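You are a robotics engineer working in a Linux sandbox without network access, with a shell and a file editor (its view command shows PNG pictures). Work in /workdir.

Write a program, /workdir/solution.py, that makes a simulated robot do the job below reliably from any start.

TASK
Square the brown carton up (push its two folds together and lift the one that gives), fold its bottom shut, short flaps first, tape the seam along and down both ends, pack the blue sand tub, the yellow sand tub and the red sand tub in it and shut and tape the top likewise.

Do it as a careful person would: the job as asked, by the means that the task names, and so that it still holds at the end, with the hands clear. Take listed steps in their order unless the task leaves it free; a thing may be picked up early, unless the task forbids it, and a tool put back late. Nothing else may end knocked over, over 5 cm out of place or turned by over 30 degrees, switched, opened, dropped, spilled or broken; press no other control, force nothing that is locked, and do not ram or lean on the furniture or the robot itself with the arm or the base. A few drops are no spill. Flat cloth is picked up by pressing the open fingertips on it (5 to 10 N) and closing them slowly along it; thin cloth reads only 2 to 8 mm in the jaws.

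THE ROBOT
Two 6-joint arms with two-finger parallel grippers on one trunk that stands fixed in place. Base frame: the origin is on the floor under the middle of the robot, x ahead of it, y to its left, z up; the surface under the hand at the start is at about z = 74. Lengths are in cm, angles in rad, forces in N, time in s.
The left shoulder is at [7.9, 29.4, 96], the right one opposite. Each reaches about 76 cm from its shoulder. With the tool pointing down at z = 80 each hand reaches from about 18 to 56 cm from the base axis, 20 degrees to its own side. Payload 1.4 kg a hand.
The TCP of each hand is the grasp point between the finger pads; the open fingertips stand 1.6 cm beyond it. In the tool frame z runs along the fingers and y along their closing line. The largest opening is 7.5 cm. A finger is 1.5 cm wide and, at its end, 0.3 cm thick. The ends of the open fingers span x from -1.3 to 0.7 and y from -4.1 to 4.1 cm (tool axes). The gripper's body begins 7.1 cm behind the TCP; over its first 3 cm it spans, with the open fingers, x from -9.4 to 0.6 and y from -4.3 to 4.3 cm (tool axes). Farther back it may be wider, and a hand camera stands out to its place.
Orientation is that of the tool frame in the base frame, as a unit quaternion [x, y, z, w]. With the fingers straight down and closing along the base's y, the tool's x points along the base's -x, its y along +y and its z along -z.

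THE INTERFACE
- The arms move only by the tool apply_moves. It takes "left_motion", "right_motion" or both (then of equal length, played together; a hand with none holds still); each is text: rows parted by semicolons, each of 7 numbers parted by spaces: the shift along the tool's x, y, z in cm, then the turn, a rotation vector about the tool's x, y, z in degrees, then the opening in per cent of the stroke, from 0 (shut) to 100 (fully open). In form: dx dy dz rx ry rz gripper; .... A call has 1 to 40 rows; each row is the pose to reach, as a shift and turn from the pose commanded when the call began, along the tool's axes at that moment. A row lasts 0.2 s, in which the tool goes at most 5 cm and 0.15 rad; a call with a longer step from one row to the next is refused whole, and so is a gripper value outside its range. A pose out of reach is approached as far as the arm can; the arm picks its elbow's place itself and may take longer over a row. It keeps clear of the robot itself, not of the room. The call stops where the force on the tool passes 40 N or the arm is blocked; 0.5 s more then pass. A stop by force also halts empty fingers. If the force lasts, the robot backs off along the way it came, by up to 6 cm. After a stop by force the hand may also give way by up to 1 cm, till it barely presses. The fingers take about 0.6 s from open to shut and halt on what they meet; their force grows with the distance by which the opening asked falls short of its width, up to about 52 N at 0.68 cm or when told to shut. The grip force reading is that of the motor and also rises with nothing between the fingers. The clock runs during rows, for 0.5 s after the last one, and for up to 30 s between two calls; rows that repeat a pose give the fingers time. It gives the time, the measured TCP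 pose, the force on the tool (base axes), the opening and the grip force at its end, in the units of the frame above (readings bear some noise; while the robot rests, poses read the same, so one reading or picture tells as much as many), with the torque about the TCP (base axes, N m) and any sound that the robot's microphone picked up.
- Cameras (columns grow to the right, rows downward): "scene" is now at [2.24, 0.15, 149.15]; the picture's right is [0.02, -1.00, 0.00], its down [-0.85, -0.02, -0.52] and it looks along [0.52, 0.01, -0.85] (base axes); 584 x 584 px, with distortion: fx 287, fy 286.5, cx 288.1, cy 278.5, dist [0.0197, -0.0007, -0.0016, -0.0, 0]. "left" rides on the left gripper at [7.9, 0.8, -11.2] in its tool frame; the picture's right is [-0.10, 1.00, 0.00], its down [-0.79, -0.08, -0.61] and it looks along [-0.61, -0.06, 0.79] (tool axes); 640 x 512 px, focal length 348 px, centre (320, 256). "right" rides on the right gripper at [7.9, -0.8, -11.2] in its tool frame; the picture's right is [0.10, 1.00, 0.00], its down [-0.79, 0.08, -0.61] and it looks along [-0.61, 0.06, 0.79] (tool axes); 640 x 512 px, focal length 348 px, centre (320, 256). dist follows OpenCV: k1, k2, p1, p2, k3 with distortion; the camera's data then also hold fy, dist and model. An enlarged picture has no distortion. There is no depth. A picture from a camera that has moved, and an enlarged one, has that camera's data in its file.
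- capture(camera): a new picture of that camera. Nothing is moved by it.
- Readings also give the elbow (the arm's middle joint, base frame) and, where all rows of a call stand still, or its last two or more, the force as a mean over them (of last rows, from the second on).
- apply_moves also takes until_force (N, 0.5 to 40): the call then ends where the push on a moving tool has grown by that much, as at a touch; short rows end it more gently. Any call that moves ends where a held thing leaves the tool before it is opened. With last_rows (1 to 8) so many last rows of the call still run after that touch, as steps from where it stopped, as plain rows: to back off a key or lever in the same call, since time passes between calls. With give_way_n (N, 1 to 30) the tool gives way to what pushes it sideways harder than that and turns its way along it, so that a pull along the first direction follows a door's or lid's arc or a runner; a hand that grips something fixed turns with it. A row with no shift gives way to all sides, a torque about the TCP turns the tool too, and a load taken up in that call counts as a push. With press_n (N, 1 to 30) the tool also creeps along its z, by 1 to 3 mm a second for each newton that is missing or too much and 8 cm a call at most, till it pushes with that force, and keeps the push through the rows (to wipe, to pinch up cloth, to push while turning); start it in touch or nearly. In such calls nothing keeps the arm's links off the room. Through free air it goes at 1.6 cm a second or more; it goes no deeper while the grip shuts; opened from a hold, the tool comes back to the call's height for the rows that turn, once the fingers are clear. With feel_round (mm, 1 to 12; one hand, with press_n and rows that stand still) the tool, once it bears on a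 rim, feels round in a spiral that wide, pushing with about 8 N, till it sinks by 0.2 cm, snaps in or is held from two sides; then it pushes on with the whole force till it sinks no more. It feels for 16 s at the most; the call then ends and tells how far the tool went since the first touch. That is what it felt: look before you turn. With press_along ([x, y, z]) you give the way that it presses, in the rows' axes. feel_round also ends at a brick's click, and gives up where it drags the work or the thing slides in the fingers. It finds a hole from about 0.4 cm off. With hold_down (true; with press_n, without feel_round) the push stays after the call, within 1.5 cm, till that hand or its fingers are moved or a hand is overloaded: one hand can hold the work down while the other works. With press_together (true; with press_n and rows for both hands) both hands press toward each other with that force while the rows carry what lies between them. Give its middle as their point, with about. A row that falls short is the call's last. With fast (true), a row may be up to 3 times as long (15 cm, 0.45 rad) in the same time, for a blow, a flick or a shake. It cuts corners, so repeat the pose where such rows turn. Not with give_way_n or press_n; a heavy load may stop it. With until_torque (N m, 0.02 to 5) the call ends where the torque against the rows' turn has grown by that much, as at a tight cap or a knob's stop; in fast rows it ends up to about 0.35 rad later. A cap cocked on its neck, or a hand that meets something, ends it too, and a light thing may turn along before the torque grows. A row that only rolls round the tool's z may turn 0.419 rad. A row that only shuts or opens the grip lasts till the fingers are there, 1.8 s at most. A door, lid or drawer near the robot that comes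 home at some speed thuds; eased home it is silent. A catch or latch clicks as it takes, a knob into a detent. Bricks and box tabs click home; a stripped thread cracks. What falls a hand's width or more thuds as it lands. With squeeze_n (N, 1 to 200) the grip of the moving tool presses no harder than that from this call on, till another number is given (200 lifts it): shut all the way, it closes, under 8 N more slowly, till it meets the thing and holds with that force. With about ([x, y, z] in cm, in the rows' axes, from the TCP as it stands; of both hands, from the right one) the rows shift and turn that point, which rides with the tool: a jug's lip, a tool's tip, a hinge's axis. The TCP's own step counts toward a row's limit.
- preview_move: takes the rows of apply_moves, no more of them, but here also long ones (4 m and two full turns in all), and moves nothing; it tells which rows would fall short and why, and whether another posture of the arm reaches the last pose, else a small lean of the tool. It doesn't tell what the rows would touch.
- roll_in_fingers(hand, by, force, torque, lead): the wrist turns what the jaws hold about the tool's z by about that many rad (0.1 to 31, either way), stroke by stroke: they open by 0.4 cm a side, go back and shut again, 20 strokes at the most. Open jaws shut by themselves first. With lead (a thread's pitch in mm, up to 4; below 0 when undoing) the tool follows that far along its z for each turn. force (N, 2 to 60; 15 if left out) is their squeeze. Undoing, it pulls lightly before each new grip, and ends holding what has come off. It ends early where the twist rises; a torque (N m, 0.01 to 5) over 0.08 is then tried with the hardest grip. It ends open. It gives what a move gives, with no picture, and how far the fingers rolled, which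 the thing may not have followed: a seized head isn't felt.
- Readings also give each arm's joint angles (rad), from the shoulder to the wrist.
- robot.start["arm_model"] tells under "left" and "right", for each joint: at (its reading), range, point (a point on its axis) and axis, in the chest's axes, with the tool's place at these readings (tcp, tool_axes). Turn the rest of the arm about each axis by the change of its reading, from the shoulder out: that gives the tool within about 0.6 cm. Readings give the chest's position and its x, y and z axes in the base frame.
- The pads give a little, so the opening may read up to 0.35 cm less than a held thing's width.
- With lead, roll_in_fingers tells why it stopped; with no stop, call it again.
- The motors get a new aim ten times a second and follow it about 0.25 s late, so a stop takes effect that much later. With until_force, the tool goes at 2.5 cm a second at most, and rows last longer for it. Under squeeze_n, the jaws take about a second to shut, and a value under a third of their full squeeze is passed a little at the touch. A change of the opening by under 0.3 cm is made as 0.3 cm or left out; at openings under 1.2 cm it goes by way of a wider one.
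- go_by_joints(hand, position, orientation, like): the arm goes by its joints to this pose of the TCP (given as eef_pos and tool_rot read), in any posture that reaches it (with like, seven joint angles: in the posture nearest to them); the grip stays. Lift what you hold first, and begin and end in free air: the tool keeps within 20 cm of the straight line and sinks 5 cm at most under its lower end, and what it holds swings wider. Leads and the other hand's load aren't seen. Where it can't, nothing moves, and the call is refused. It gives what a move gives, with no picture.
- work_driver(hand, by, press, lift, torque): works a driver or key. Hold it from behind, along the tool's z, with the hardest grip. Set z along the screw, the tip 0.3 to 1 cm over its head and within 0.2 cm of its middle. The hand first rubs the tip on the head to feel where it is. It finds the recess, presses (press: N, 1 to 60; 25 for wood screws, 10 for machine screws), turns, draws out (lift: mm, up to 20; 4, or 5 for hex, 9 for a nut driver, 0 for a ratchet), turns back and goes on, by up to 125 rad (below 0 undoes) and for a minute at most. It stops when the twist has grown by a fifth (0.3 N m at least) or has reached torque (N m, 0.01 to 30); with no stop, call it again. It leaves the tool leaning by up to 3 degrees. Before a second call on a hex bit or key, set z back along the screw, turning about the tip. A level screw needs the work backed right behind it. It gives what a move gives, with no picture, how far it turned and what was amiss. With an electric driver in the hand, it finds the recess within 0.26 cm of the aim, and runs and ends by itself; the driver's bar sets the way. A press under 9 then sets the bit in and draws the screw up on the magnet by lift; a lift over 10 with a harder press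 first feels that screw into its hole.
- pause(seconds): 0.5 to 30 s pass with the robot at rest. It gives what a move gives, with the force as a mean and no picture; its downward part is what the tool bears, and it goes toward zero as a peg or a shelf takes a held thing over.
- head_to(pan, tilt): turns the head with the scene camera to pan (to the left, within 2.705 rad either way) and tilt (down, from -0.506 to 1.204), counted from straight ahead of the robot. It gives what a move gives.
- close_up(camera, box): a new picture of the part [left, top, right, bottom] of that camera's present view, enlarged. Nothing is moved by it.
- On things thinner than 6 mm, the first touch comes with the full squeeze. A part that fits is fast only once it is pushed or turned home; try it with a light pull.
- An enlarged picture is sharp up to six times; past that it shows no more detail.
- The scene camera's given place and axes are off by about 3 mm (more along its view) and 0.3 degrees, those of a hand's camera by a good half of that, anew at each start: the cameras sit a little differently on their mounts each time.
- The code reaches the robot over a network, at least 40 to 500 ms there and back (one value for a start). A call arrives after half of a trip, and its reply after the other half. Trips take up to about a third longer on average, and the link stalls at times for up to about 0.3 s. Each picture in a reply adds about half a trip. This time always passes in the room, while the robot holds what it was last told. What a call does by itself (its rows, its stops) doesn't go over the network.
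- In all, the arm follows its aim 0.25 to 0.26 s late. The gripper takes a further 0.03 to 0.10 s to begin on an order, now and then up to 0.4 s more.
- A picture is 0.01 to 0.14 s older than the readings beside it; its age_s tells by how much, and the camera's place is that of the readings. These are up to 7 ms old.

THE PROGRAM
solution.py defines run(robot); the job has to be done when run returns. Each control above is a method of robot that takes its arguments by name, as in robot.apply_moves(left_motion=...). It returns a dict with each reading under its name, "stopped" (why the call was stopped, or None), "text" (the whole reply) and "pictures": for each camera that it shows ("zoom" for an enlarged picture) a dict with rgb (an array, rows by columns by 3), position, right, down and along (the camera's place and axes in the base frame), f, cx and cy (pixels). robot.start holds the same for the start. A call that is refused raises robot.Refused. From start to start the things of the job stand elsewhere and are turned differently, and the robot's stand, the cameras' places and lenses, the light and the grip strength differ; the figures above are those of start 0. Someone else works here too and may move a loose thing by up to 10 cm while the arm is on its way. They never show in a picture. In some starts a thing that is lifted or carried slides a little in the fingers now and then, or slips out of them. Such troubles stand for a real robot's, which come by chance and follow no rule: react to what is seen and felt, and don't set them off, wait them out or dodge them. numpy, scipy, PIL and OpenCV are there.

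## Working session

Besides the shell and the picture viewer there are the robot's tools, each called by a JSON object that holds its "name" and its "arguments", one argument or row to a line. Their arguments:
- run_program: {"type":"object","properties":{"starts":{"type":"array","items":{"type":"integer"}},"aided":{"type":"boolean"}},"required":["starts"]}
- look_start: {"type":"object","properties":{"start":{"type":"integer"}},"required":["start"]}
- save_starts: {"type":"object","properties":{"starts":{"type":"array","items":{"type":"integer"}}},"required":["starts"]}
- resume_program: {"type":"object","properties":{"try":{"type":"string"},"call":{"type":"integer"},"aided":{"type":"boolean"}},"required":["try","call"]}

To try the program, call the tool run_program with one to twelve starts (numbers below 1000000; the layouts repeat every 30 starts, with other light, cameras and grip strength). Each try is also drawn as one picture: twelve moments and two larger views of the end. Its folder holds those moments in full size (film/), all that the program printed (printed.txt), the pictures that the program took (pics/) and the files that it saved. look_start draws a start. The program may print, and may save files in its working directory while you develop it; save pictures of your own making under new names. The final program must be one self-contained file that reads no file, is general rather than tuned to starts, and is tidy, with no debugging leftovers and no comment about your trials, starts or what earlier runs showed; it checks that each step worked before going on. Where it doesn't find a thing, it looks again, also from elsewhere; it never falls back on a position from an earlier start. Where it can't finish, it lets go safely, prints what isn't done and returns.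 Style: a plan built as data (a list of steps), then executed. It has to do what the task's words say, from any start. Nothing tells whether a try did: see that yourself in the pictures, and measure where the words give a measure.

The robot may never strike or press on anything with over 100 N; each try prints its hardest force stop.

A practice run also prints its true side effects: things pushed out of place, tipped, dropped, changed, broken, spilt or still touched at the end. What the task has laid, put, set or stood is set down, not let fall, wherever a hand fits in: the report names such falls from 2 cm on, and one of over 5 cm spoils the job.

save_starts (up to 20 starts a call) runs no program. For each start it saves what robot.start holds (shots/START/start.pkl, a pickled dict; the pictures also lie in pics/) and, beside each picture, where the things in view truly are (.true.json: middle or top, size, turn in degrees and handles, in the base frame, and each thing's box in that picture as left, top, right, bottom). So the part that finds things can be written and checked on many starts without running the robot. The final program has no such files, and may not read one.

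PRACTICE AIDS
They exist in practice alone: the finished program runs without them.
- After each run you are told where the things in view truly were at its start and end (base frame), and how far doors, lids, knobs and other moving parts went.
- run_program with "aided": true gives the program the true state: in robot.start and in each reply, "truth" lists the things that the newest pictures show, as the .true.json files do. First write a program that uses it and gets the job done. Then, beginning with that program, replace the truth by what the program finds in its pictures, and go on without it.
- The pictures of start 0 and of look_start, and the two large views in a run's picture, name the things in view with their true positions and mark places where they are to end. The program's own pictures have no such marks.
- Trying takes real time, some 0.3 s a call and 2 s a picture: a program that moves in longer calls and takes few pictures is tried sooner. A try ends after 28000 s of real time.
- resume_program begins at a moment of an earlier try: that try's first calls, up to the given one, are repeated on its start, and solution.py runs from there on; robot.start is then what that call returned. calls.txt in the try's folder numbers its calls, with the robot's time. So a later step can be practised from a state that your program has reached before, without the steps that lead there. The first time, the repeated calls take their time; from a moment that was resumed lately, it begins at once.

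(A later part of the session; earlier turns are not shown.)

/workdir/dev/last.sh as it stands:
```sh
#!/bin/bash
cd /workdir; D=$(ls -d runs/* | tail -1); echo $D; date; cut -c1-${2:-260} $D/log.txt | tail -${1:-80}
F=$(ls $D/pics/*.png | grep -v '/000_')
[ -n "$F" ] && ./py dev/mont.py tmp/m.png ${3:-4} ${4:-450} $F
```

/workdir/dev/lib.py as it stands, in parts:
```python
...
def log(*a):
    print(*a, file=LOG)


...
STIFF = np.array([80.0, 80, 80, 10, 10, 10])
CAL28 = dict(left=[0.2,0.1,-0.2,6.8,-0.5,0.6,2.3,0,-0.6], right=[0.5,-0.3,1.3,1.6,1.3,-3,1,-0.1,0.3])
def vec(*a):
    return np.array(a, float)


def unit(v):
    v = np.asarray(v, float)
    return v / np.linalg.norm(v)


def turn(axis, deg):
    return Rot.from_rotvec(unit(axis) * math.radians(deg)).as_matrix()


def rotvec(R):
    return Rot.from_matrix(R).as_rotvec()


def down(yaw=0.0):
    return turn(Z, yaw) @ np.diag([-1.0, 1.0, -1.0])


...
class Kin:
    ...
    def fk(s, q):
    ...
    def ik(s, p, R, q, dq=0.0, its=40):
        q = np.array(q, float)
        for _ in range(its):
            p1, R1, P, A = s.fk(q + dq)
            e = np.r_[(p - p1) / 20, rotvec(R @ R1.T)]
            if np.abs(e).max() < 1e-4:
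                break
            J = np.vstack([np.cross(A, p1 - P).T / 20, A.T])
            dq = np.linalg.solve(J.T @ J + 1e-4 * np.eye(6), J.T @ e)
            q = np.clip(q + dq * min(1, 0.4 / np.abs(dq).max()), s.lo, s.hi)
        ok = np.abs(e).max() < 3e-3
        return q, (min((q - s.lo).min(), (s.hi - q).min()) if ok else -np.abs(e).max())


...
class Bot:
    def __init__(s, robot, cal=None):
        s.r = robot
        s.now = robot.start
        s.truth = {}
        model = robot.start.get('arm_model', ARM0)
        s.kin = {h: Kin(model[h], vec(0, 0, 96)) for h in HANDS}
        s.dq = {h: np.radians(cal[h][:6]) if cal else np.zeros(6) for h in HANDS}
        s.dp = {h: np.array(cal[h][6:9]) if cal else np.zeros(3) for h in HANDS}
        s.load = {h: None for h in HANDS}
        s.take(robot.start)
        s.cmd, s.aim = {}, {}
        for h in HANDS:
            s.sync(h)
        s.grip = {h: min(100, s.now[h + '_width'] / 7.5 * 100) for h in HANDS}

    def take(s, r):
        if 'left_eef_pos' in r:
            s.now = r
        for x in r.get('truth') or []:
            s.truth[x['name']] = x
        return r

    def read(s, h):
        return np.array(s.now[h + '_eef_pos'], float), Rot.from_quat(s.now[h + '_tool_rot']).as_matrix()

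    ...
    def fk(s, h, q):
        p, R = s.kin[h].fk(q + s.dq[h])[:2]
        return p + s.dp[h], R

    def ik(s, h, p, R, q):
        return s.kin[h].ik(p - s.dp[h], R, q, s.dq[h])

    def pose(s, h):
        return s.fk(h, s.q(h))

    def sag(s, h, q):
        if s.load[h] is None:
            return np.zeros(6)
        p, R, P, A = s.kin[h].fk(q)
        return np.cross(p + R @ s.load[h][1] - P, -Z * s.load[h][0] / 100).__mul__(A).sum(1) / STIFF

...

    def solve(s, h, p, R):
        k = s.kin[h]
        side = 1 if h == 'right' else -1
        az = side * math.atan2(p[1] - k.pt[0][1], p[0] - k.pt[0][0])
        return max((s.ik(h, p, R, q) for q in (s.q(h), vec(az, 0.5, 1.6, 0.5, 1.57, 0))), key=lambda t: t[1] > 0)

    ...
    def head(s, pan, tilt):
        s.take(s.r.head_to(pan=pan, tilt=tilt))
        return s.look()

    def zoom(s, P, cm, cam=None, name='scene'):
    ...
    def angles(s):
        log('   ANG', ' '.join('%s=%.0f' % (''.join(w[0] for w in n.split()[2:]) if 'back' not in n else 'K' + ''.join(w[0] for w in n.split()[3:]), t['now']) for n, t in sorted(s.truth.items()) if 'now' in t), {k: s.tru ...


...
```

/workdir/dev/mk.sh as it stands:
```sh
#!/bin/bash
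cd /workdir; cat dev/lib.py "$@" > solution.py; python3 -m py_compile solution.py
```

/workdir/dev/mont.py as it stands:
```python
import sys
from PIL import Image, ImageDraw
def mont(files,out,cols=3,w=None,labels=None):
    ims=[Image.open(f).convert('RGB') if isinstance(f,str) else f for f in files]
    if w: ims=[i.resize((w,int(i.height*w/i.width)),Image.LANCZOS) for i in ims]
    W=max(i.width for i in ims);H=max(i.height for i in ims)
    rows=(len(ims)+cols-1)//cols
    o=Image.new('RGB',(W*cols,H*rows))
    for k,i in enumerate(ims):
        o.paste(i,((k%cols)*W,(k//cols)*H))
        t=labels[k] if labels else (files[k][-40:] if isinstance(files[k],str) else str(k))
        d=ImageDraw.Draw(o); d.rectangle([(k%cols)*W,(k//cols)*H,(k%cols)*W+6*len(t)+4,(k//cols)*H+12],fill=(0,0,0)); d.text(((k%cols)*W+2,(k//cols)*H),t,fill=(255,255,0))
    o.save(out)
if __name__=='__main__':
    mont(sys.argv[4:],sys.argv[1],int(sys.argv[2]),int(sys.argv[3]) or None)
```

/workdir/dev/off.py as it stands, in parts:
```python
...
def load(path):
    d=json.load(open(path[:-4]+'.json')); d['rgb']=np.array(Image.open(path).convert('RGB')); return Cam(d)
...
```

```bash
cd /workdir && python3 - <<'E'
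s=open('dev/lib.py').read()
s=s.replace("""            dq = np.linalg.solve(J.T @ J + 1e-4 * np.eye(6), J.T @ e)
            q = np.clip(q + dq * min(1, 0.4 / np.abs(dq).max()), s.lo, s.hi)""","""            d = np.linalg.solve(J.T @ J + 1e-4 * np.eye(6), J.T @ e)
            q = np.clip(q + d * min(1, 0.4 / np.abs(d).max()), s.lo, s.hi)""")
open('dev/lib.py','w').write(s)
E
dev/mk.sh tmp/e.py
```

```text
(no output)
```

{"name": "run_program", "arguments": {
  "starts": [28],
  "aided": true
}}

```text
start 28: the program crashed; ended at 17 s after 10 calls; force stops 0; side effects: sand carton right is still touched; sand carton left is still touched; picture: runs/011_start28/film.png
truly, at the start (base frame, cm): brown carton middle [51.5, -16.0, 74.2], turned -90.0 degrees; blue sand tub middle [49.5, 13.7, 76.5], turned -109.0 degrees; brown carton inside top [47.0, -16.0, 81.8], turned -90.0 degrees; yellow sand tub middle [52.3, 4.3, 76.5], turned -71.0 degrees; red sand tub middle [58.5, 12.0, 76.5], turned -102.0 degrees; brown carton left bottom flap middle [43.0, -12.5, 74.8], turned to 0.0 degrees (shut 90.0, open 0.0); brown carton front bottom flap middle [42.6, -16.0, 74.2], turned to 0.0 degrees (shut 90.0, open 0.0); brown carton back bottom flap middle [42.6, -31.0, 75.1], turned to 0.0 degrees (shut 90.0, open 0.0); brown carton left wall middle [51.5, -12.5, 74.8], turned to 2.0 degrees (shut 90.0, open 0.0); brown carton back wall middle [51.5, -31.0, 75.1], turned to 178.0 degrees (shut 90.0, open 0.0); brown carton left top flap middle [60.0, -12.5, 74.8], turned to 0.0 degrees (shut 90.0, open 0.0); brown carton front top flap middle [60.4, -16.0, 74.2], turned to 0.0 degrees (shut 90.0, open 0.0); folded yellow t-shirt middle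 [51.8, 35.8, 77.1], turned -89.0 degrees; folded yellow t-shirt middle [52.9, 35.1, 75.0], turned -91.0 degrees; brown carton back top flap middle [60.4, -31.0, 75.1], turned to 0.0 degrees (shut 90.0, open 0.0); order tray middle [53.5, 9.0, 74.6], turned -90.0 degrees
truly, at the end (base frame, cm): brown carton middle [51.7, -15.3, 76.8], turned -88.0 degrees; blue sand tub middle [49.5, 13.7, 76.5], turned -109.0 degrees; brown carton inside top [47.2, -13.7, 84.2], turned -88.0 degrees; yellow sand tub middle [52.3, 4.3, 76.5], turned -71.0 degrees; red sand tub middle [58.5, 12.0, 76.5], turned -102.0 degrees; brown carton right wall middle [52.4, -33.2, 81.4], turned to 2.0 degrees (shut 90.0, open 0.0); brown carton left wall middle [51.6, -11.7, 76.6], turned to 2.0 degrees (shut 90.0, open 0.0); brown carton back wall middle [52.2, -29.6, 81.2], turned to 178.0 degrees (shut 90.0, open 0.0); brown carton right bottom flap middle [43.9, -33.5, 81.4], turned to -0.0 degrees (shut 90.0, open 0.0); brown carton right top flap middle [60.8, -32.9, 81.4], turned to -0.0 degrees (shut 90.0, open 0.0); brown carton left top flap middle [60.1, -11.4, 76.6], turned to 0.0 degrees (shut 90.0, open 0.0); brown carton left bottom flap middle [43.1, -12.0, 76.6], turned to 0.0 degrees (shut 90.0, open 0.0); brown carton back bottom flap middle [43.3, -30.0, 81.2], turned to 0.0 degrees (shut 90.0, open 0.0); brown carton back top flap middle [61.1, -29.3, 81.2], turned to 0.0 degrees (shut 90.0, open 0.0); order tray middle [53.5, 9.0, 74.6], turned -90.0 degrees; brown carton front top flap middle [60.6, -15.0, 76.8], turned to 0.0 degrees (shut 90.0, open 0.0)
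truly, parts that move: brown carton left bottom flap turns from 90 (shut) to 0 (open) degrees: 0 at the start, 0 to 0 on the way, 0 at the end; brown carton front bottom flap turns from 90 (shut) to 0 (open) degrees: 0 at the start, 0 to 0 on the way, 0 at the end; brown carton back bottom flap turns from 90 (shut) to 0 (open) degrees: 0 at the start, 0 to 0 on the way, 0 at the end; brown carton left wall turns from 90 (shut) to 0 (open) degrees: 2 at the start, 2 to 2 on the way, 2 at the end; brown carton back wall turns from 90 (shut) to 0 (open) degrees: 178 at the start, 178 to 178 on the way, 178 at the end; brown carton left top flap turns from 90 (shut) to 0 (open) degrees: 0 at the start, 0 to 0 on the way, 0 at the end; brown carton front top flap turns from 90 (shut) to 0 (open) degrees: 0 at the start, 0 to 0 on the way, 0 at the end; brown carton back top flap turns from 90 (shut) to 0 (open) degrees: 0 at the start, 0 to 0 on the way, 0 at the end
Traceback (most recent call last):
  File "solution.py", line 286, in run
    b.move(left=(at(PL + 0.2 * Z, RL, tipL), RL), right=arc(45), step=1.5)
    ~~~~~~^^^^^^^^^^^^^^^^^^^^^^^^^^^^^^^^^^^^^^^^^^^^^^^^^^^^^^^^^^^^^^^^
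  File "solution.py", line 193, in move
    raise RuntimeError('unreachable')
RuntimeError: unreachable
```

```bash
cd /workdir && dev/last.sh
```

```text
runs/011_start28
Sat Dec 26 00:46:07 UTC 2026
t6 l goal [51.1 -3.  85.5] err [ 0.1 -0.2  0.1] [-0.  0.  0.] F [-10.   8.  -1.] w 0.0
t6 r goal [ 50.1 -41.   85. ] err [ 0.1 -0.2  0.2] [-0. -0.  0.] F [-7.  5.  0.] w 7.5
t8 l goal [51.1 -3.  75.2] err [ 0.2 -0.   0.5] [-0. -0.  0.] F [ 4. -3.  3.] w 0.0
t8 r goal [ 50.1 -41.   76.7] err [ 0.1 -0.2  0.8] [-0. -0.  0.] F [-6.  5.  5.] w 7.5
t10 l goal [51.1 -5.2 75.4] err [0.2 0.3 0.4] [ 0. -0.  0.] F [-5.  3.  0.] w 0.0
t10 r goal [ 50.1 -37.5  77. ] err [ 0.6 -1.6  0.4] [-3. -1. -1.] F [ 5. -6.  0.] w 7.5
   ANG Kbf=0 Ktf=0 Kw=178 fbf=0 ftf=0 lbf=0 ltf=0 lw=2 rbf=-0 rtf=-0 rw=2 {'centre': [51.4, -15.7, 74.2], 'yaw': -90.0, 'tilt': 0}
t12 r goal [ 50.3 -37.   78.9] err [ 0.3 -2.  -0.6] [-4. -1. -1.] F [ 2. -4. -2.] w 7.5
   ANG Kbf=0 Ktf=0 Kw=178 fbf=0 ftf=0 lbf=0 ltf=0 lw=2 rbf=-0 rtf=-0 rw=2 {'centre': [51.4, -15.6, 74.5], 'yaw': -90.0, 'tilt': 2}
t13 r goal [ 50.3 -36.4  81.1] err [ 0.5 -2.3 -0.6] [-4. -1. -1.] F [-0. -4. -1.] w 7.5
   ANG Kbf=0 Ktf=0 Kw=178 fbf=0 ftf=0 lbf=0 ltf=0 lw=2 rbf=-0 rtf=-0 rw=2 {'centre': [51.5, -15.6, 75.1], 'yaw': -89.0, 'tilt': 5}
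   ANG Kbf=0 Ktf=0 Kw=178 fbf=0 ftf=0 lbf=0 ltf=0 lw=2 rbf=-0 rtf=-0 rw=2 {'centre': [51.5, -15.6, 75.1], 'yaw': -89.0, 'tilt': 5}
t17 r goal [ 50.3 -33.4  85.9] err [ 1.4 -3.9 -0.2] [-8. -3. -3.] F [ 4. -9. -1.] w 7.5
   ANG Kbf=0 Ktf=0 Kw=178 fbf=0 ftf=0 lbf=0 ltf=0 lw=2 rbf=-0 rtf=-0 rw=2 {'centre': [51.7, -15.3, 76.8], 'yaw': -88.0, 'tilt': 14}
UNREACHABLE left 4 5 [ 51.1 -11.2  75.7] [0.71 1.49 0.25 0.92 1.55 0.67] -0.215
```

View /workdir/runs/011_start28/film.png

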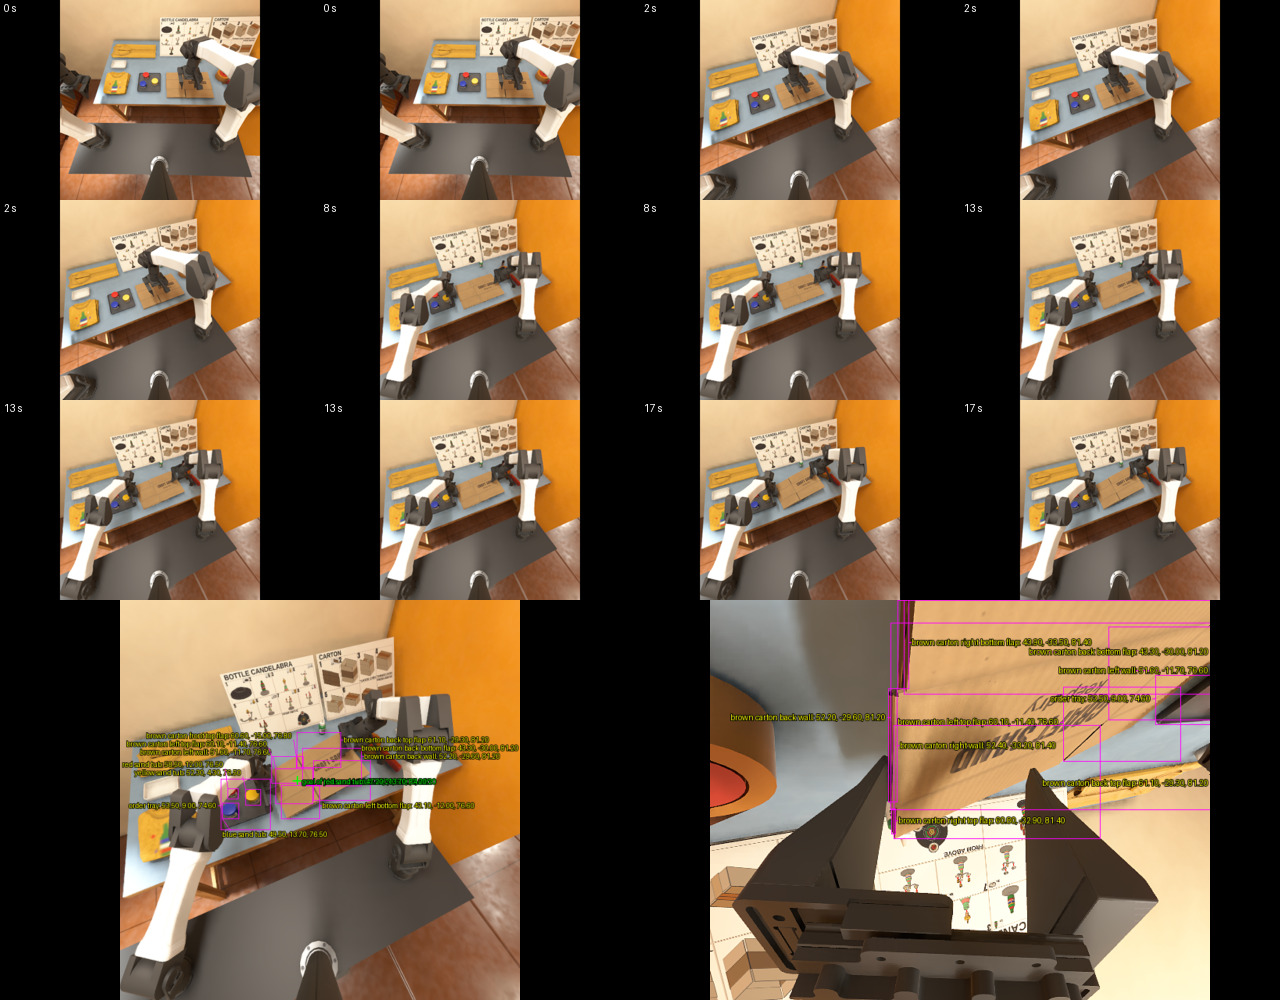

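```bash
cd /workdir && python3 - <<'E'
s=open('dev/lib.py').read()
a=s.index("    def sag(s, h, q):"); b=s.index("    def solve(s, h, p, R):")
new='''    def sag(s, h, q, F):
        p, R, P, A = s.kin[h].fk(q + s.dq[h])
        tq = np.cross(p - P, -F / 100)
        if s.load[h] is not None:
            tq = tq + np.cross(p + R @ s.load[h][1] - P, -Z * s.load[h][0] / 100)
        return (tq * A).sum(1) / STIFF

    def sync(s, h):
        q = s.q(h)
        s.cmd[h] = s.read(h)
        s.force[h] = np.zeros(3)
        s.aim[h] = s.fk(h, q + s.sag(h, q, s.force[h]))

    def move(s, left=None, right=None, step=3.5, ang=0.12, hold=0, dF=2.0, **opt):
        ways = {h: w for h, w in (('left', left), ('right', right)) if w is not None}
        ways = {h: [w] if isinstance(w, tuple) else w for h, w in ways.items()}
        rows = {h: [] for h in ways}
        at = {h: s.aim[h] + (s.grip[h], s.force[h]) for h in ways}
        for k in range(max(map(len, ways.values()))):
            to = {}
            for h, w in ways.items():
                t = w[min(k, len(w) - 1)]
                t = tuple(t) + (None,) * (4 - len(t))
                to[h] = tuple(a if b is None else b for a, b in zip(at[h], t))
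            n = max(1, *(math.ceil(max(np.linalg.norm(to[h][0] - at[h][0]) / step + np.linalg.norm(to[h][3] - at[h][3]) / dF, np.linalg.norm(rotvec(at[h][1].T @ to[h][1])) / ang + np.linalg.norm(to[h][3] - at[h][3]) / 4) - 1e-6) for h in ways))
            for h in ways:
                rv = rotvec(at[h][1].T @ to[h][1])
                for i in range(1, n + 1):
                    rows[h].append((at[h][0] + (to[h][0] - at[h][0]) * i / n, at[h][1] @ Rot.from_rotvec(rv * i / n).as_matrix(), to[h][2], at[h][3] + (to[h][3] - at[h][3]) * i / n))
            at = to
        cmds = {}
        for h in ways:
            rows[h] += [rows[h][-1]] * hold
            q, cmds[h] = s.q(h), []
            for i, (p, R, g, F) in enumerate(rows[h]):
                q, m = s.ik(h, p, R, q)
                if m < 0.0:
                    log('UNREACHABLE', h, i, len(rows[h]), np.round(p, 1), np.round(q, 2), round(m, 3))
                    raise RuntimeError('unreachable')
                cmds[h].append(s.kin[h].fk(np.clip(q - s.sag(h, q, F), s.kin[h].lo + 0.01, s.kin[h].hi - 0.01))[:2] + (g,))
        total = len(next(iter(rows.values())))
        for a in range(0, total, 40):
            text = {}
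            for h in ways:
                p0, R0 = s.cmd[h]
                text[h + '_motion'] = ';'.join(' '.join('%.3f' % v for v in [*(R0.T @ (p - p0)), *np.degrees(rotvec(R0.T @ R)), g]) for p, R, g in cmds[h][a:a + 40])
            r = s.take(s.r.apply_moves(**text, **opt))
            short = 'out of reach' in r['text']
            for h in ways:
                p, R, g, F = rows[h][a:a + 40][-1]
                s.cmd[h], s.aim[h], s.grip[h], s.force[h] = cmds[h][a:a + 40][-1][:2], (p, R), g, F
                if r['stopped'] or short or 'press_n' in opt or 'give_way_n' in opt:
                    s.sync(h)
                m = s.pose(h)
                log('t%.0f' % r['time'], h[0], 'goal', np.round(p, 1), 'err', np.round(m[0] - p, 1), np.round(np.degrees(rotvec(m[1] @ R.T)), 0), 'F', np.round(r[h + '_ft_force']), 'w', r[h + '_width'])
            extra = [l for l in r['text'].split('\\n') if not l.startswith(('time', 'left_', 'right_', 'chest', 'head', 'left joints', 'right joints', 'truth'))]
            if extra or r['stopped']:
                log('   !!', r['stopped'], extra)
            if r['stopped'] or short:
                break
        return r

'''
s=s[:a]+new+s[b:]
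s=s.replace("s.cmd, s.aim = {}, {}","s.cmd, s.aim, s.force = {}, {}, {}")
open('dev/lib.py','w').write(s)
E
cat > tmp/e.py <<'E'
def run(robot):
    b = Bot(robot, CAL28)
    t = b.truth['brown carton left wall']
    w = -unit(vec(*t['axis'][:2], 0)); u = np.cross(w, Z); O = vec(*t['centre'][:2], 74) + 3.45 * u
    yaw = math.degrees(math.atan2(w[1], w[0]))
    RL = turn(u, 25) @ turn(w, -15) @ down(yaw); RR = turn(u, 25) @ turn(w, 30) @ down(yaw)
    tipL = vec(0, 0, 1.6); tipR = vec(0, -3.75, 1.6)
    b.head(-0.4, 1.0)
    PL = O - 12.5 * u; PR = O + 27.5 * u
    b.move(left=(at(PL + 10 * Z, RL, tipL), RL, 0), right=(at(PR + 8 * Z, RR, tipR), RR, 100))
    b.move(left=(at(PL - 0.3 * Z, RL, tipL), RL), right=(at(PR - 0.3 * Z, RR, tipR), RR), step=1.5)
    PL = O - 11 * u; PR = O + 24.5 * u
    b.move(left=(at(PL - 0.1 * Z, RL, tipL), RL), right=(at(PR + 0.0 * Z, RR, tipR), RR), step=0.7)
    b.angles()
    C = O + 11 * u + 0.2 * Z
    Q = vec(0, -3.75, 1)
    def arc(a, r=14.5):
        return (at(C + r * (math.cos(math.radians(a)) * u + math.sin(math.radians(a)) * Z), RR, Q), RR)
    b.move(left=(None, None, None, 5 * u - 3 * Z), right=(None, None, None, -5 * u))
    b.move(right=arc(15), step=1.0); b.angles()
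    for F in (8, 11, 14, 17, 20, 23, 26, 29, 32):
        b.move(left=(None, None, None, F * u - 3 * Z), right=(None, None, None, -F * u), hold=2)
        b.angles()
        if b.truth['brown carton left wall']['now'] > 10: break
    b.zoom(O + 7 * u, 28); b.angles()
E
dev/mk.sh tmp/e.py
```

```text
(no output)
```

{"name": "run_program", "arguments": {
  "starts": [28],
  "aided": true
}}

```text
start 28: the program ran to its end; ended at 30 s after 17 calls; force stops 0; side effects: none; picture: runs/012_start28/film.png
truly, at the start (base frame, cm): brown carton middle [51.5, -16.0, 74.2], turned -90.0 degrees; blue sand tub middle [49.5, 13.7, 76.5], turned -109.0 degrees; brown carton inside top [47.0, -16.0, 81.8], turned -90.0 degrees; yellow sand tub middle [52.3, 4.3, 76.5], turned -71.0 degrees; red sand tub middle [58.5, 12.0, 76.5], turned -102.0 degrees; brown carton left bottom flap middle [43.0, -12.5, 74.8], turned to 0.0 degrees (shut 90.0, open 0.0); brown carton front bottom flap middle [42.6, -16.0, 74.2], turned to 0.0 degrees (shut 90.0, open 0.0); brown carton back bottom flap middle [42.6, -31.0, 75.1], turned to 0.0 degrees (shut 90.0, open 0.0); brown carton left wall middle [51.5, -12.5, 74.8], turned to 2.0 degrees (shut 90.0, open 0.0); brown carton back wall middle [51.5, -31.0, 75.1], turned to 178.0 degrees (shut 90.0, open 0.0); brown carton left top flap middle [60.0, -12.5, 74.8], turned to 0.0 degrees (shut 90.0, open 0.0); brown carton front top flap middle [60.4, -16.0, 74.2], turned to 0.0 degrees (shut 90.0, open 0.0); folded yellow t-shirt middle [51.8, 35.8, 77.1], turned -89.0 degrees; folded yellow t-shirt middle [52.9, 35.1, 75.0], turned -91.0 degrees; brown carton back top flap middle [60.4, -31.0, 75.1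], turned to 0.0 degrees (shut 90.0, open 0.0); order tray middle [53.5, 9.0, 74.6], turned -90.0 degrees
truly, at the end (base frame, cm): brown carton middle [51.4, -17.0, 74.2], turned -90.0 degrees; blue sand tub middle [49.5, 13.7, 76.5], turned -109.0 degrees; brown carton inside top [47.0, -17.0, 81.8], turned -90.0 degrees; yellow sand tub middle [52.3, 4.3, 76.5], turned -71.0 degrees; red sand tub middle [58.5, 12.0, 76.5], turned -102.0 degrees; brown carton front bottom flap middle [42.6, -17.0, 74.2], turned to 0.0 degrees (shut 90.0, open 0.0); brown carton back bottom flap middle [42.4, -32.0, 75.1], turned to 0.1 degrees (shut 90.0, open 0.0); brown carton left bottom flap middle [43.0, -13.5, 74.8], turned to 0.0 degrees (shut 90.0, open 0.0); brown carton back wall middle [51.3, -32.0, 75.1], turned to 178.0 degrees (shut 90.0, open 0.0); brown carton left wall middle [51.5, -13.5, 74.8], turned to 2.0 degrees (shut 90.0, open 0.0); brown carton front top flap middle [60.3, -17.1, 74.2], turned to 0.0 degrees (shut 90.0, open 0.0); brown carton left top flap middle [60.0, -13.6, 74.8], turned to 0.0 degrees (shut 90.0, open 0.0); brown carton back top flap middle [60.2, -32.1, 75.1], turned to 0.1 degrees (shut 90.0, open 0.0); order tray middle [53.5, 9.0, 74.6], turned -90.0 degrees; red tape gun middle [56.0, -54.0, 76.9], turned 5.0 degrees; green fabric paint middle [78.0, -37.0, 77.9], turned -90.0 degrees
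truly, parts that move: brown carton left bottom flap turns from 90 (shut) to 0 (open) degrees: 0 at the start, 0 to 0 on the way, 0 at the end; brown carton front bottom flap turns from 90 (shut) to 0 (open) degrees: 0 at the start, 0 to 0 on the way, 0 at the end; brown carton back bottom flap turns from 90 (shut) to 0 (open) degrees: 0 at the start, 0 to 0.1 on the way, 0.1 at the end; brown carton left wall turns from 90 (shut) to 0 (open) degrees: 2 at the start, 2 to 2 on the way, 2 at the end; brown carton back wall turns from 90 (shut) to 0 (open) degrees: 178 at the start, 178 to 178 on the way, 178 at the end; brown carton left top flap turns from 90 (shut) to 0 (open) degrees: 0 at the start, 0 to 0 on the way, 0 at the end; brown carton front top flap turns from 90 (shut) to 0 (open) degrees: 0 at the start, 0 to 0 on the way, 0 at the end; brown carton back top flap turns from 90 (shut) to 0 (open) degrees: 0 at the start, 0 to 0.1 on the way, 0.1 at the end
```

```bash
cd /workdir && dev/last.sh
```

```text
runs/012_start28
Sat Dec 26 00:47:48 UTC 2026
t6 l goal [50.8 -3.  85.4] err [ 0.1 -0.2  0.3] [-0. -0.  0.] F [-0.  1.  1.] w 0.0
t6 r goal [ 50.1 -41.   85. ] err [ 0.  -0.2  0.1] [-0. -0.  0.] F [-5.  4. -0.] w 7.5
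t8 l goal [50.8 -3.  75.1] err [ 0.3 -0.   0.6] [-0. -0.  0.] F [-0. -1.  2.] w 0.0
t8 r goal [ 50.1 -41.   76.7] err [ 0.1 -0.2  0.8] [-0. -0.  0.] F [-1.  1.  4.] w 7.5
t10 l goal [50.8 -4.5 75.3] err [0.1 0.3 0.5] [ 0. -0.  0.] F [-7.  5.  1.] w 0.0
t10 r goal [ 50.1 -38.   77. ] err [ 0.5 -1.3  0.4] [-2. -1. -1.] F [-4.  2.  2.] w 7.5
   ANG Kbf=0 Ktf=0 Kw=178 fbf=0 ftf=0 lbf=0 ltf=0 lw=2 {'centre': [51.5, -15.8, 74.2], 'yaw': -90.0, 'tilt': 0}
t11 l goal [50.8 -4.5 75.3] err [ 0.1 -0.1  0.5] [-0. -0.  0.] F [5. 1. 2.] w 0.0
t11 r goal [ 50.1 -38.   77. ] err [ 0.4 -0.6  0.4] [-1. -1. -0.] F [-4. -2.  2.] w 7.5
t13 r goal [ 50.3 -38.2  80.4] err [-0.2 -0.3 -0.4] [-1.  1. -0.] F [-5. -3. -1.] w 7.5
   ANG Kbf=0 Ktf=0 Kw=178 fbf=0 ftf=0 lbf=0 ltf=0 lw=2 {'centre': [51.3, -15.2, 74.9], 'yaw': -90.0, 'tilt': 4}
t14 l goal [50.8 -4.5 75.3] err [ 0.1 -0.2  0.5] [-0. -0.  0.] F [-5. 13.  5.] w 0.0
t14 r goal [ 50.3 -38.2  80.4] err [-0.  -0.1 -0.2] [-1.  1. -0.] F [-5. -6.  0.] w 7.5
   ANG Kbf=0 Ktf=0 Kw=178 fbf=0 ftf=0 lbf=0 ltf=0 lw=2 {'centre': [51.3, -15.2, 75.0], 'yaw': -90.0, 'tilt': 4}
t16 l goal [50.8 -4.5 75.3] err [ 0.2 -0.3  0.6] [-0. -0.  0.] F [-4. 12.  4.] w 0.0
t16 r goal [ 50.3 -38.2  80.4] err [-0.  -0.  -0.2] [-0.  0. -0.] F [  0. -11.  -1.] w 7.5
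   ANG Kbf=0 Ktf=0 Kw=178 fbf=0 ftf=0 lbf=0 ltf=0 lw=2 {'centre': [51.3, -15.2, 75.0], 'yaw': -90.0, 'tilt': 4}
t18 l goal [50.8 -4.5 75.3] err [-0.   0.3  0.7] [ 1. -0.  0.] F [-3.  2. -1.] w 0.0
t18 r goal [ 50.3 -38.2  80.4] err [ 0.4 -0.8 -0.2] [-3. -1. -1.] F [ 1. -1. -0.] w 7.5
   !! stopped in row 4 (left hand): the arm was blocked (hand on something outside); the commanded pose is now the measured one ['stops so far: 1', 'stopped in row 4 (left hand): the arm was blocked (hand on something outside); the commanded pose is now the me
   ANG Kbf=0 Ktf=0 Kw=178 fbf=-0 ftf=-0 lbf=0 ltf=0 lw=2 {'centre': [51.4, -15.3, 74.2], 'yaw': -90.0, 'tilt': 0}
t21 l goal [50.8 -4.3 76. ] err [ -1.6 -10.5   4.5] [-20.  -3.  -9.] F [ 2. -2. -1.] w 0.0
t21 r goal [ 50.8 -39.1  80.2] err [-3.2  9.5  2.2] [21.  9.  4.] F [ 2. -1. -0.] w 7.5
   !! None ['stops so far: 1']
   ANG Kbf=0 Ktf=0 Kw=178 fbf=0 ftf=0 lbf=0 ltf=0 lw=2 {'centre': [51.4, -17.0, 74.2], 'yaw': -90.0, 'tilt': 0}
t23 l goal [50.8 -4.3 76. ] err [ -2.1 -12.3   5.7] [-23.  -4. -11.] F [ 1. -0.  0.] w 0.0
t23 r goal [ 50.8 -39.1  80.2] err [-3.5 10.9  2.8] [23. 10.  5.] F [ 1. -0.  0.] w 7.5
   !! None ['stops so far: 1']
   ANG Kbf=0 Ktf=0 Kw=178 fbf=0 ftf=0 lbf=0 ltf=0 lw=2 {'centre': [51.4, -17.0, 74.2], 'yaw': -90.0, 'tilt': 0}
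t24 l goal [50.8 -4.3 76. ] err [ -2.7 -14.    7. ] [-27.  -4. -13.] F [ 0. -1. -1.] w 0.0
t24 r goal [ 50.8 -39.1  80.2] err [-4.2 12.1  3.3] [26. 12.  5.] F [-1.  0. -0.] w 7.5
   !! None ['stops so far: 1']
   ANG Kbf=0 Ktf=0 Kw=178 fbf=0 ftf=0 lbf=0 ltf=0 lw=2 {'centre': [51.4, -17.0, 74.2], 'yaw': -90.0, 'tilt': 0}
t26 l goal [50.8 -4.3 76. ] err [ -3.3 -15.6   8.6] [-30.  -5. -15.] F [ 2. -2. -0.] w 0.0
t26 r goal [ 50.8 -39.1  80.2] err [-4.8 13.5  3.8] [30. 13.  6.] F [ 1. -0. -0.] w 7.5
   !! None ['stops so far: 1']
   ANG Kbf=0 Ktf=0 Kw=178 fbf=0 ftf=0 lbf=0 ltf=0 lw=2 {'centre': [51.4, -17.0, 74.2], 'yaw': -90.0, 'tilt': 0}
t28 l goal [50.8 -4.3 76. ] err [ -4.  -17.1   9.8] [-34.  -5. -17.] F [ 1. -1. -1.] w 0.0
t28 r goal [ 50.8 -39.1  80.2] err [-5.3 14.6  4.6] [32. 15.  6.] F [ 0. -0.  1.] w 7.5
   !! None ['stops so far: 1']
   ANG Kbf=0 Ktf=0 Kw=178 fbf=0 ftf=0 lbf=0 ltf=0 lw=2 {'centre': [51.4, -17.0, 74.2], 'yaw': -90.0, 'tilt': 0}
t29 l goal [50.8 -4.3 76. ] err [ -4.6 -17.9  10.6] [-36.  -5. -19.] F [ 3. -2.  0.] w 0.0
t29 r goal [ 50.8 -39.1  80.2] err [-5.7 15.3  5.1] [35. 16.  6.] F [-2. -1.  0.] w 7.5
   !! None ['stops so far: 1']
   ANG Kbf=0 Ktf=0 Kw=178 fbf=0 ftf=0 lbf=0 ltf=0 lw=2 {'centre': [51.4, -17.0, 74.2], 'yaw': -90.0, 'tilt': 0}
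   ANG Kbf=0 Ktf=0 Kw=178 fbf=0 ftf=0 lbf=0 ltf=0 lw=2 {'centre': [51.4, -17.0, 74.2], 'yaw': -90.0, 'tilt': 0}
```

```bash
cd /workdir && cat > tmp/e.py <<'E'
def run(robot):
    b = Bot(robot, CAL28)
    t = b.truth['brown carton left wall']
    w = -unit(vec(*t['axis'][:2], 0)); u = np.cross(w, Z); O = vec(*t['centre'][:2], 74) + 3.45 * u
    yaw = math.degrees(math.atan2(w[1], w[0]))
    RL = turn(u, 25) @ turn(w, -20) @ down(yaw); RR = turn(u, 25) @ turn(w, 35) @ down(yaw)
    tipL = vec(0, 0, 1.6); tipR = vec(0, -3.75, 1.6)
    b.head(-0.4, 1.0)
    PL = O - 12.0 * u; PR = O + 27.5 * u
    b.move(left=(at(PL + 10 * Z, RL, tipL), RL, 0), right=(at(PR + 8 * Z, RR, tipR), RR, 100))
    b.move(left=(at(PL - 0.3 * Z, RL, tipL), RL), right=(at(PR - 0.3 * Z, RR, tipR), RR), step=1.5)
    PL = O - 11 * u; PR = O + 24.5 * u
    b.move(left=(at(PL - 0.1 * Z, RL, tipL), RL), right=(at(PR + 0.0 * Z, RR, tipR), RR), step=0.7)
    b.angles()
    C = O + 11 * u + 0.2 * Z
    Q = vec(0, -3.75, 1)
    def arc(a, r=14.5):
        return (at(C + r * (math.cos(math.radians(a)) * u + math.sin(math.radians(a)) * Z), RR, Q), RR)
    b.move(left=(None, None, None, 5 * u - 3 * Z), right=(None, None, None, -5 * u))
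    b.move(right=arc(15), step=1.0); b.angles()
    b.move(left=(None, None, None, 10 * u - 3 * Z), right=(None, None, None, -10 * u))
    still = ';'.join(['0 0 0 0 0 0 %d'] * 10)
    for F in (15, 20, 25, 30):
        r = b.take(robot.apply_moves(left_motion=still % ((0,) * 10), right_motion=still % ((100,) * 10), press_n=F, press_together=True))
        log(r['text'].split('truth')[0])
        b.angles()
        if b.truth['brown carton left wall']['now'] > 10: break
    b.zoom(O + 7 * u, 28); b.angles()
E
dev/mk.sh tmp/e.py
```

```text
(no output)
```

{"name": "run_program", "arguments": {
  "starts": [28],
  "aided": true
}}

```text
start 28: the program ran to its end; ended at 26 s after 13 calls; force stops 1, the hardest at 40 N; side effects: none; picture: runs/013_start28/film.png
truly, at the start (base frame, cm): brown carton middle [51.5, -16.0, 74.2], turned -90.0 degrees; blue sand tub middle [49.5, 13.7, 76.5], turned -109.0 degrees; brown carton inside top [47.0, -16.0, 81.8], turned -90.0 degrees; yellow sand tub middle [52.3, 4.3, 76.5], turned -71.0 degrees; red sand tub middle [58.5, 12.0, 76.5], turned -102.0 degrees; brown carton left bottom flap middle [43.0, -12.5, 74.8], turned to 0.0 degrees (shut 90.0, open 0.0); brown carton front bottom flap middle [42.6, -16.0, 74.2], turned to 0.0 degrees (shut 90.0, open 0.0); brown carton back bottom flap middle [42.6, -31.0, 75.1], turned to 0.0 degrees (shut 90.0, open 0.0); brown carton left wall middle [51.5, -12.5, 74.8], turned to 2.0 degrees (shut 90.0, open 0.0); brown carton back wall middle [51.5, -31.0, 75.1], turned to 178.0 degrees (shut 90.0, open 0.0); brown carton left top flap middle [60.0, -12.5, 74.8], turned to 0.0 degrees (shut 90.0, open 0.0); brown carton front top flap middle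 [60.4, -16.0, 74.2], turned to 0.0 degrees (shut 90.0, open 0.0); folded yellow t-shirt middle [51.8, 35.8, 77.1], turned -89.0 degrees; folded yellow t-shirt middle [52.9, 35.1, 75.0], turned -91.0 degrees; brown carton back top flap middle [60.4, -31.0, 75.1], turned to 0.0 degrees (shut 90.0, open 0.0); order tray middle [53.5, 9.0, 74.6], turned -90.0 degrees
truly, at the end (base frame, cm): brown carton middle [52.3, -22.8, 74.2], turned -86.0 degrees; blue sand tub middle [49.5, 13.7, 76.5], turned -109.0 degrees; brown carton inside top [47.9, -23.1, 81.8], turned -86.0 degrees; yellow sand tub middle [52.3, 4.3, 76.5], turned -71.0 degrees; red sand tub middle [58.5, 12.0, 76.5], turned -102.0 degrees; brown carton back wall middle [53.5, -37.7, 75.1], turned to 178.0 degrees (shut 90.0, open 0.0); brown carton left wall middle [52.1, -19.3, 74.8], turned to 2.0 degrees (shut 90.0, open 0.0); brown carton back bottom flap middle [44.7, -38.4, 75.1], turned to 0.1 degrees (shut 90.0, open 0.0); brown carton front bottom flap middle [43.5, -23.5, 74.2], turned to 0.0 degrees (shut 90.0, open 0.0); brown carton left bottom flap middle [43.6, -19.9, 74.8], turned to 0.0 degrees (shut 90.0, open 0.0); brown carton back top flap middle [62.4, -37.0, 75.1], turned to 0.1 degrees (shut 90.0, open 0.0); brown carton front top flap middle [61.2, -22.1, 74.2], turned to 0.0 degrees (shut 90.0, open 0.0); brown carton left top flap middle [60.5, -18.6, 74.8], turned to 0.0 degrees (shut 90.0, open 0.0); order tray middle [53.5, 9.0, 74.6], turned -90.0 degrees; red tape gun middle [56.1, -55.0, 76.9], turned 2.0 degrees; green fabric paint middle [78.0, -37.0, 77.9], turned -90.0 degrees
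truly, parts that move: brown carton left bottom flap turns from 90 (shut) to 0 (open) degrees: 0 at the start, 0 to 0 on the way, 0 at the end; brown carton front bottom flap turns from 90 (shut) to 0 (open) degrees: 0 at the start, 0 to 0 on the way, 0 at the end; brown carton back bottom flap turns from 90 (shut) to 0 (open) degrees: 0 at the start, 0 to 0.1 on the way, 0.1 at the end; brown carton left wall turns from 90 (shut) to 0 (open) degrees: 2 at the start, 2 to 2 on the way, 2 at the end; brown carton back wall turns from 90 (shut) to 0 (open) degrees: 178 at the start, 178 to 178 on the way, 178 at the end; brown carton left top flap turns from 90 (shut) to 0 (open) degrees: 0 at the start, 0 to 0 on the way, 0 at the end; brown carton front top flap turns from 90 (shut) to 0 (open) degrees: 0 at the start, 0 to 0 on the way, 0 at the end; brown carton back top flap turns from 90 (shut) to 0 (open) degrees: 0 at the start, 0 to 0.1 on the way, 0.1 at the end
```

```bash
cd /workdir && dev/last.sh 120 400 | grep -v -e joint -e elbow -e chest -e head -e grip_force -e tool_rot -e torque | tail -60
```

```text
t6 l goal [50.9 -3.4 85.4] err [-0.  -0.1  0.2] [-0. -0.  0.] F [-8.  7. -0.] w 0.0
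t6 r goal [ 50.  -41.3  85.1] err [ 0.  -0.2  0.2] [-0. -0. -0.] F [-8.  6.  0.] w 7.5
t8 l goal [50.9 -3.4 75.1] err [ 0.2 -0.   0.6] [-0. -0.  0.] F [-8.  5.  4.] w 0.0
t8 r goal [ 50.  -41.3  76.8] err [ 0.1 -0.1  0.8] [-0. -0. -0.] F [-3.  2.  4.] w 7.5
t10 l goal [50.9 -4.4 75.3] err [0.1 0.1 0.5] [ 0. -0.  0.] F [-3.  3.  2.] w 0.0
t10 r goal [ 50.  -38.3  77.1] err [ 0.5 -1.2  0.5] [-2. -1. -1.] F [ 2. -3.  2.] w 7.5
   ANG Kbf=0 Ktf=0 Kw=178 fbf=0 ftf=0 lbf=0 ltf=0 lw=2 {'centre': [51.4, -15.7, 74.2], 'yaw': -90.0, 'tilt': 0}
t11 l goal [50.9 -4.4 75.3] err [ 0.  -0.3  0.4] [-0. -0. -0.] F [-8.  9.  5.] w 0.0
t11 r goal [ 50.  -38.3  77.1] err [ 0.4 -0.8  0.5] [-1. -1. -1.] F [-0. -6.  2.] w 7.5
t13 r goal [ 50.2 -38.5  80.6] err [-0.  -0.5 -0.4] [-1.  0. -0.] F [-0. -5. -1.] w 7.5
   ANG Kbf=0 Ktf=0 Kw=178 fbf=0 ftf=0 lbf=0 ltf=0 lw=2 {'centre': [51.3, -15.5, 74.9], 'yaw': -90.0, 'tilt': 4}
t14 l goal [50.9 -4.4 75.3] err [ 0.1 -0.5  0.5] [-1. -0. -0.] F [-1. 10.  6.] w 0.0
t14 r goal [ 50.2 -38.5  80.6] err [ 0.  -0.3 -0.3] [-1.  0. -0.] F [  2. -10.  -0.] w 7.5
time: 16.9
left_eef_pos: [50.93, -6.35, 77.55]
left_ft_force: [-2.6, 14.2, 7.0]
left_mean force: [-7.61, 17.57, 6.71]
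left_width: 0.0
right_eef_pos: [51.3, -38.71, 80.41]
right_ft_force: [0.9, -12.8, 0.4]
right_mean force: [4.79, -15.77, -1.74]
right_width: 7.5
   ANG Kbf=0 Ktf=0 Kw=178 fbf=0 ftf=0 lbf=0 ltf=0 lw=2 {'centre': [51.6, -15.5, 74.9], 'yaw': -88.0, 'tilt': 4}
time: 20.2
left_eef_pos: [50.82, -5.96, 77.53]
left_ft_force: [-2.1, 2.2, 0.7]
left_mean force: [-9.43, 21.59, 9.01]
left_width: 0.0
right_eef_pos: [53.12, -39.21, 79.89]
right_ft_force: [0.9, 0.0, 0.8]
right_mean force: [4.6, -18.66, -1.63]
right_width: 7.5
stops so far: 1
stopped in row 10 (left hand): the arm was blocked (hand on something outside); the commanded pose is now the measured one
   ANG Kbf=0 Ktf=0 Kw=178 fbf=-0 ftf=-0 lbf=0 ltf=0 lw=2 {'centre': [52.0, -15.6, 74.2], 'yaw': -86.0, 'tilt': 0}
time: 22.9
left_eef_pos: [51.69, -12.51, 78.23]
left_ft_force: [-9.8, 10.6, 0.4]
left_mean force: [-9.99, 10.19, 1.71]
left_width: 0.0
right_eef_pos: [52.19, -32.15, 79.19]
right_ft_force: [1.1, -1.1, 0.0]
right_mean force: [6.83, -3.79, -2.1]
right_width: 7.5
stops so far: 1
   ANG Kbf=0 Ktf=0 Kw=178 fbf=0 ftf=0 lbf=0 ltf=0 lw=2 {'centre': [52.4, -21.2, 74.2], 'yaw': -87.0, 'tilt': 0}
time: 25.1
left_eef_pos: [52.96, -14.33, 81.03]
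left_ft_force: [-9.7, 9.0, 0.3]
left_mean force: [-12.93, 13.83, 3.62]
left_width: 0.0
left hand out of reach, approached as far as the arm can: row 3 (row 3: the arm is stretched; short by 0.0 cm and 0.0 rad)
right_eef_pos: [52.05, -30.47, 78.97]
right_ft_force: [1.1, -0.9, -1.3]
right_mean force: [7.03, -3.22, -2.61]
right_width: 7.5
stops so far: 2, the hardest at 40 N
stopped in row 4 (left hand): the force on the tool passed its limit at 40 N (the readings are from after the stop); the commanded pose is now the measured one
   ANG Kbf=0 Ktf=0 Kw=178 fbf=0 ftf=0 lbf=0 ltf=0 lw=2 {'centre': [52.3, -22.8, 74.2], 'yaw': -86.0, 'tilt': 0}
   ANG Kbf=0 Ktf=0 Kw=178 fbf=0 ftf=0 lbf=0 ltf=0 lw=2 {'centre': [52.3, -22.8, 74.2], 'yaw': -86.0, 'tilt': 0}
```

```bash
cd /workdir && ls shots/28 shots/28/pics; python3 - <<'E'
import json,glob
seen={}
for f in sorted(glob.glob('shots/28/pics/*.true.json')):
    d=json.load(open(f))
    for t in (d if isinstance(d,list) else d.get('things',d)):
        if 'carton' in t['name'] and t['name'] not in seen:
            seen[t['name']]=1; print({k:v for k,v in t.items() if k!='box'})
E
ls runs/013_start28 runs/013_start28/pics runs/011_start28/pics
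```

```text
shots/28:
pics
start.pkl

shots/28/pics:
000_left.json
000_left.png
000_left.true.json
000_right.json
000_right.png
000_right.true.json
000_scene.json
000_scene.png
000_scene.true.json
{'name': 'brown carton', 'centre': [51.5, -16.0, 74.2], 'size': [22.0, 10.1, 0.4], 'yaw': -90.0, 'tilt': 0, 'foot_top_z': [74.0, 74.3]}
{'name': 'brown carton inside', 'top': [47.0, -16.0, 81.8], 'size': [20.8, 13.8], 'yaw': -90.0}
{'name': 'brown carton left bottom flap', 'centre': [43.0, -12.5, 74.8], 'handles': [[40.0, -14.9, 74.9]], 'moves': 'turns', 'axis': [0.0, -1.0, 0.03], 'pivot': [46.8, -12.5, 74.8], 'now': 0.0, 'shut_open': [90.0, 0.0]}
{'name': 'brown carton front bottom flap', 'centre': [42.6, -16.0, 74.2], 'handles': [[39.6, -12.4, 74.2]], 'moves': 'turns', 'axis': [0.0, 1.0, 0.0], 'pivot': [46.4, -16.0, 74.2], 'now': 0.0, 'shut_open': [90.0, 0.0]}
{'name': 'brown carton back bottom flap', 'centre': [42.6, -31.0, 75.1], 'handles': [[39.6, -34.6, 75.1]], 'moves': 'turns', 'axis': [0.0, -1.0, 0.0], 'pivot': [46.4, -31.0, 75.1], 'now': 0.0, 'shut_open': [90.0, 0.0]}
{'name': 'brown carton left wall', 'centre': [51.5, -12.5, 74.8], 'moves': 'turns', 'axis': [-1.0, 0.0, 0.0], 'pivot': [51.5, -20.0, 74.9], 'now': 2.0, 'shut_open': [90.0, 0.0]}
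{'name': 'brown carton back wall', 'centre': [51.5, -31.0, 75.1], 'moves': 'turns', 'axis': [-1.0, 0.0, 0.0], 'pivot': [51.5, -42.0, 74.9], 'now': 178.0, 'shut_open': [90.0, 0.0]}
{'name': 'brown carton left top flap', 'centre': [60.0, -12.5, 74.8], 'handles': [[63.0, -12.5, 74.8]], 'moves': 'turns', 'axis': [0.0, 1.0, -0.03], 'pivot': [56.2, -12.5, 74.8], 'now': 0.0, 'shut_open': [90.0, 0.0]}
{'name': 'brown carton front top flap', 'centre': [60.4, -16.0, 74.2], 'handles': [[63.4, -16.0, 74.2]], 'moves': 'turns', 'axis': [0.0, -1.0, 0.0], 'pivot': [56.6, -16.0, 74.2], 'now': 0.0, 'shut_open': [90.0, 0.0]}
{'name': 'brown carton back top flap', 'centre': [60.4, -31.0, 75.1], 'handles': [[63.4, -31.0, 75.1]], 'moves': 'turns', 'axis': [0.0, 1.0, 0.0], 'pivot': [56.6, -31.0, 75.1], 'now': 0.0, 'shut_open': [90.0, 0.0]}
runs/011_start28/pics:
000_left.json
000_left.png
000_right.json
000_right.png
000_scene.json
000_scene.png
002_scene.json
002_scene.png
007_right.json
007_right.png
011_zoom.json
011_zoom.png

runs/013_start28:
calls.txt
film
film.png
log.txt
pics
printed.txt
solution.py

runs/013_start28/pics:
000_left.json
000_left.png
000_right.json
000_right.png
000_scene.json
000_scene.png
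002_scene.json
002_scene.png
016_zoom.json
016_zoom.png
```

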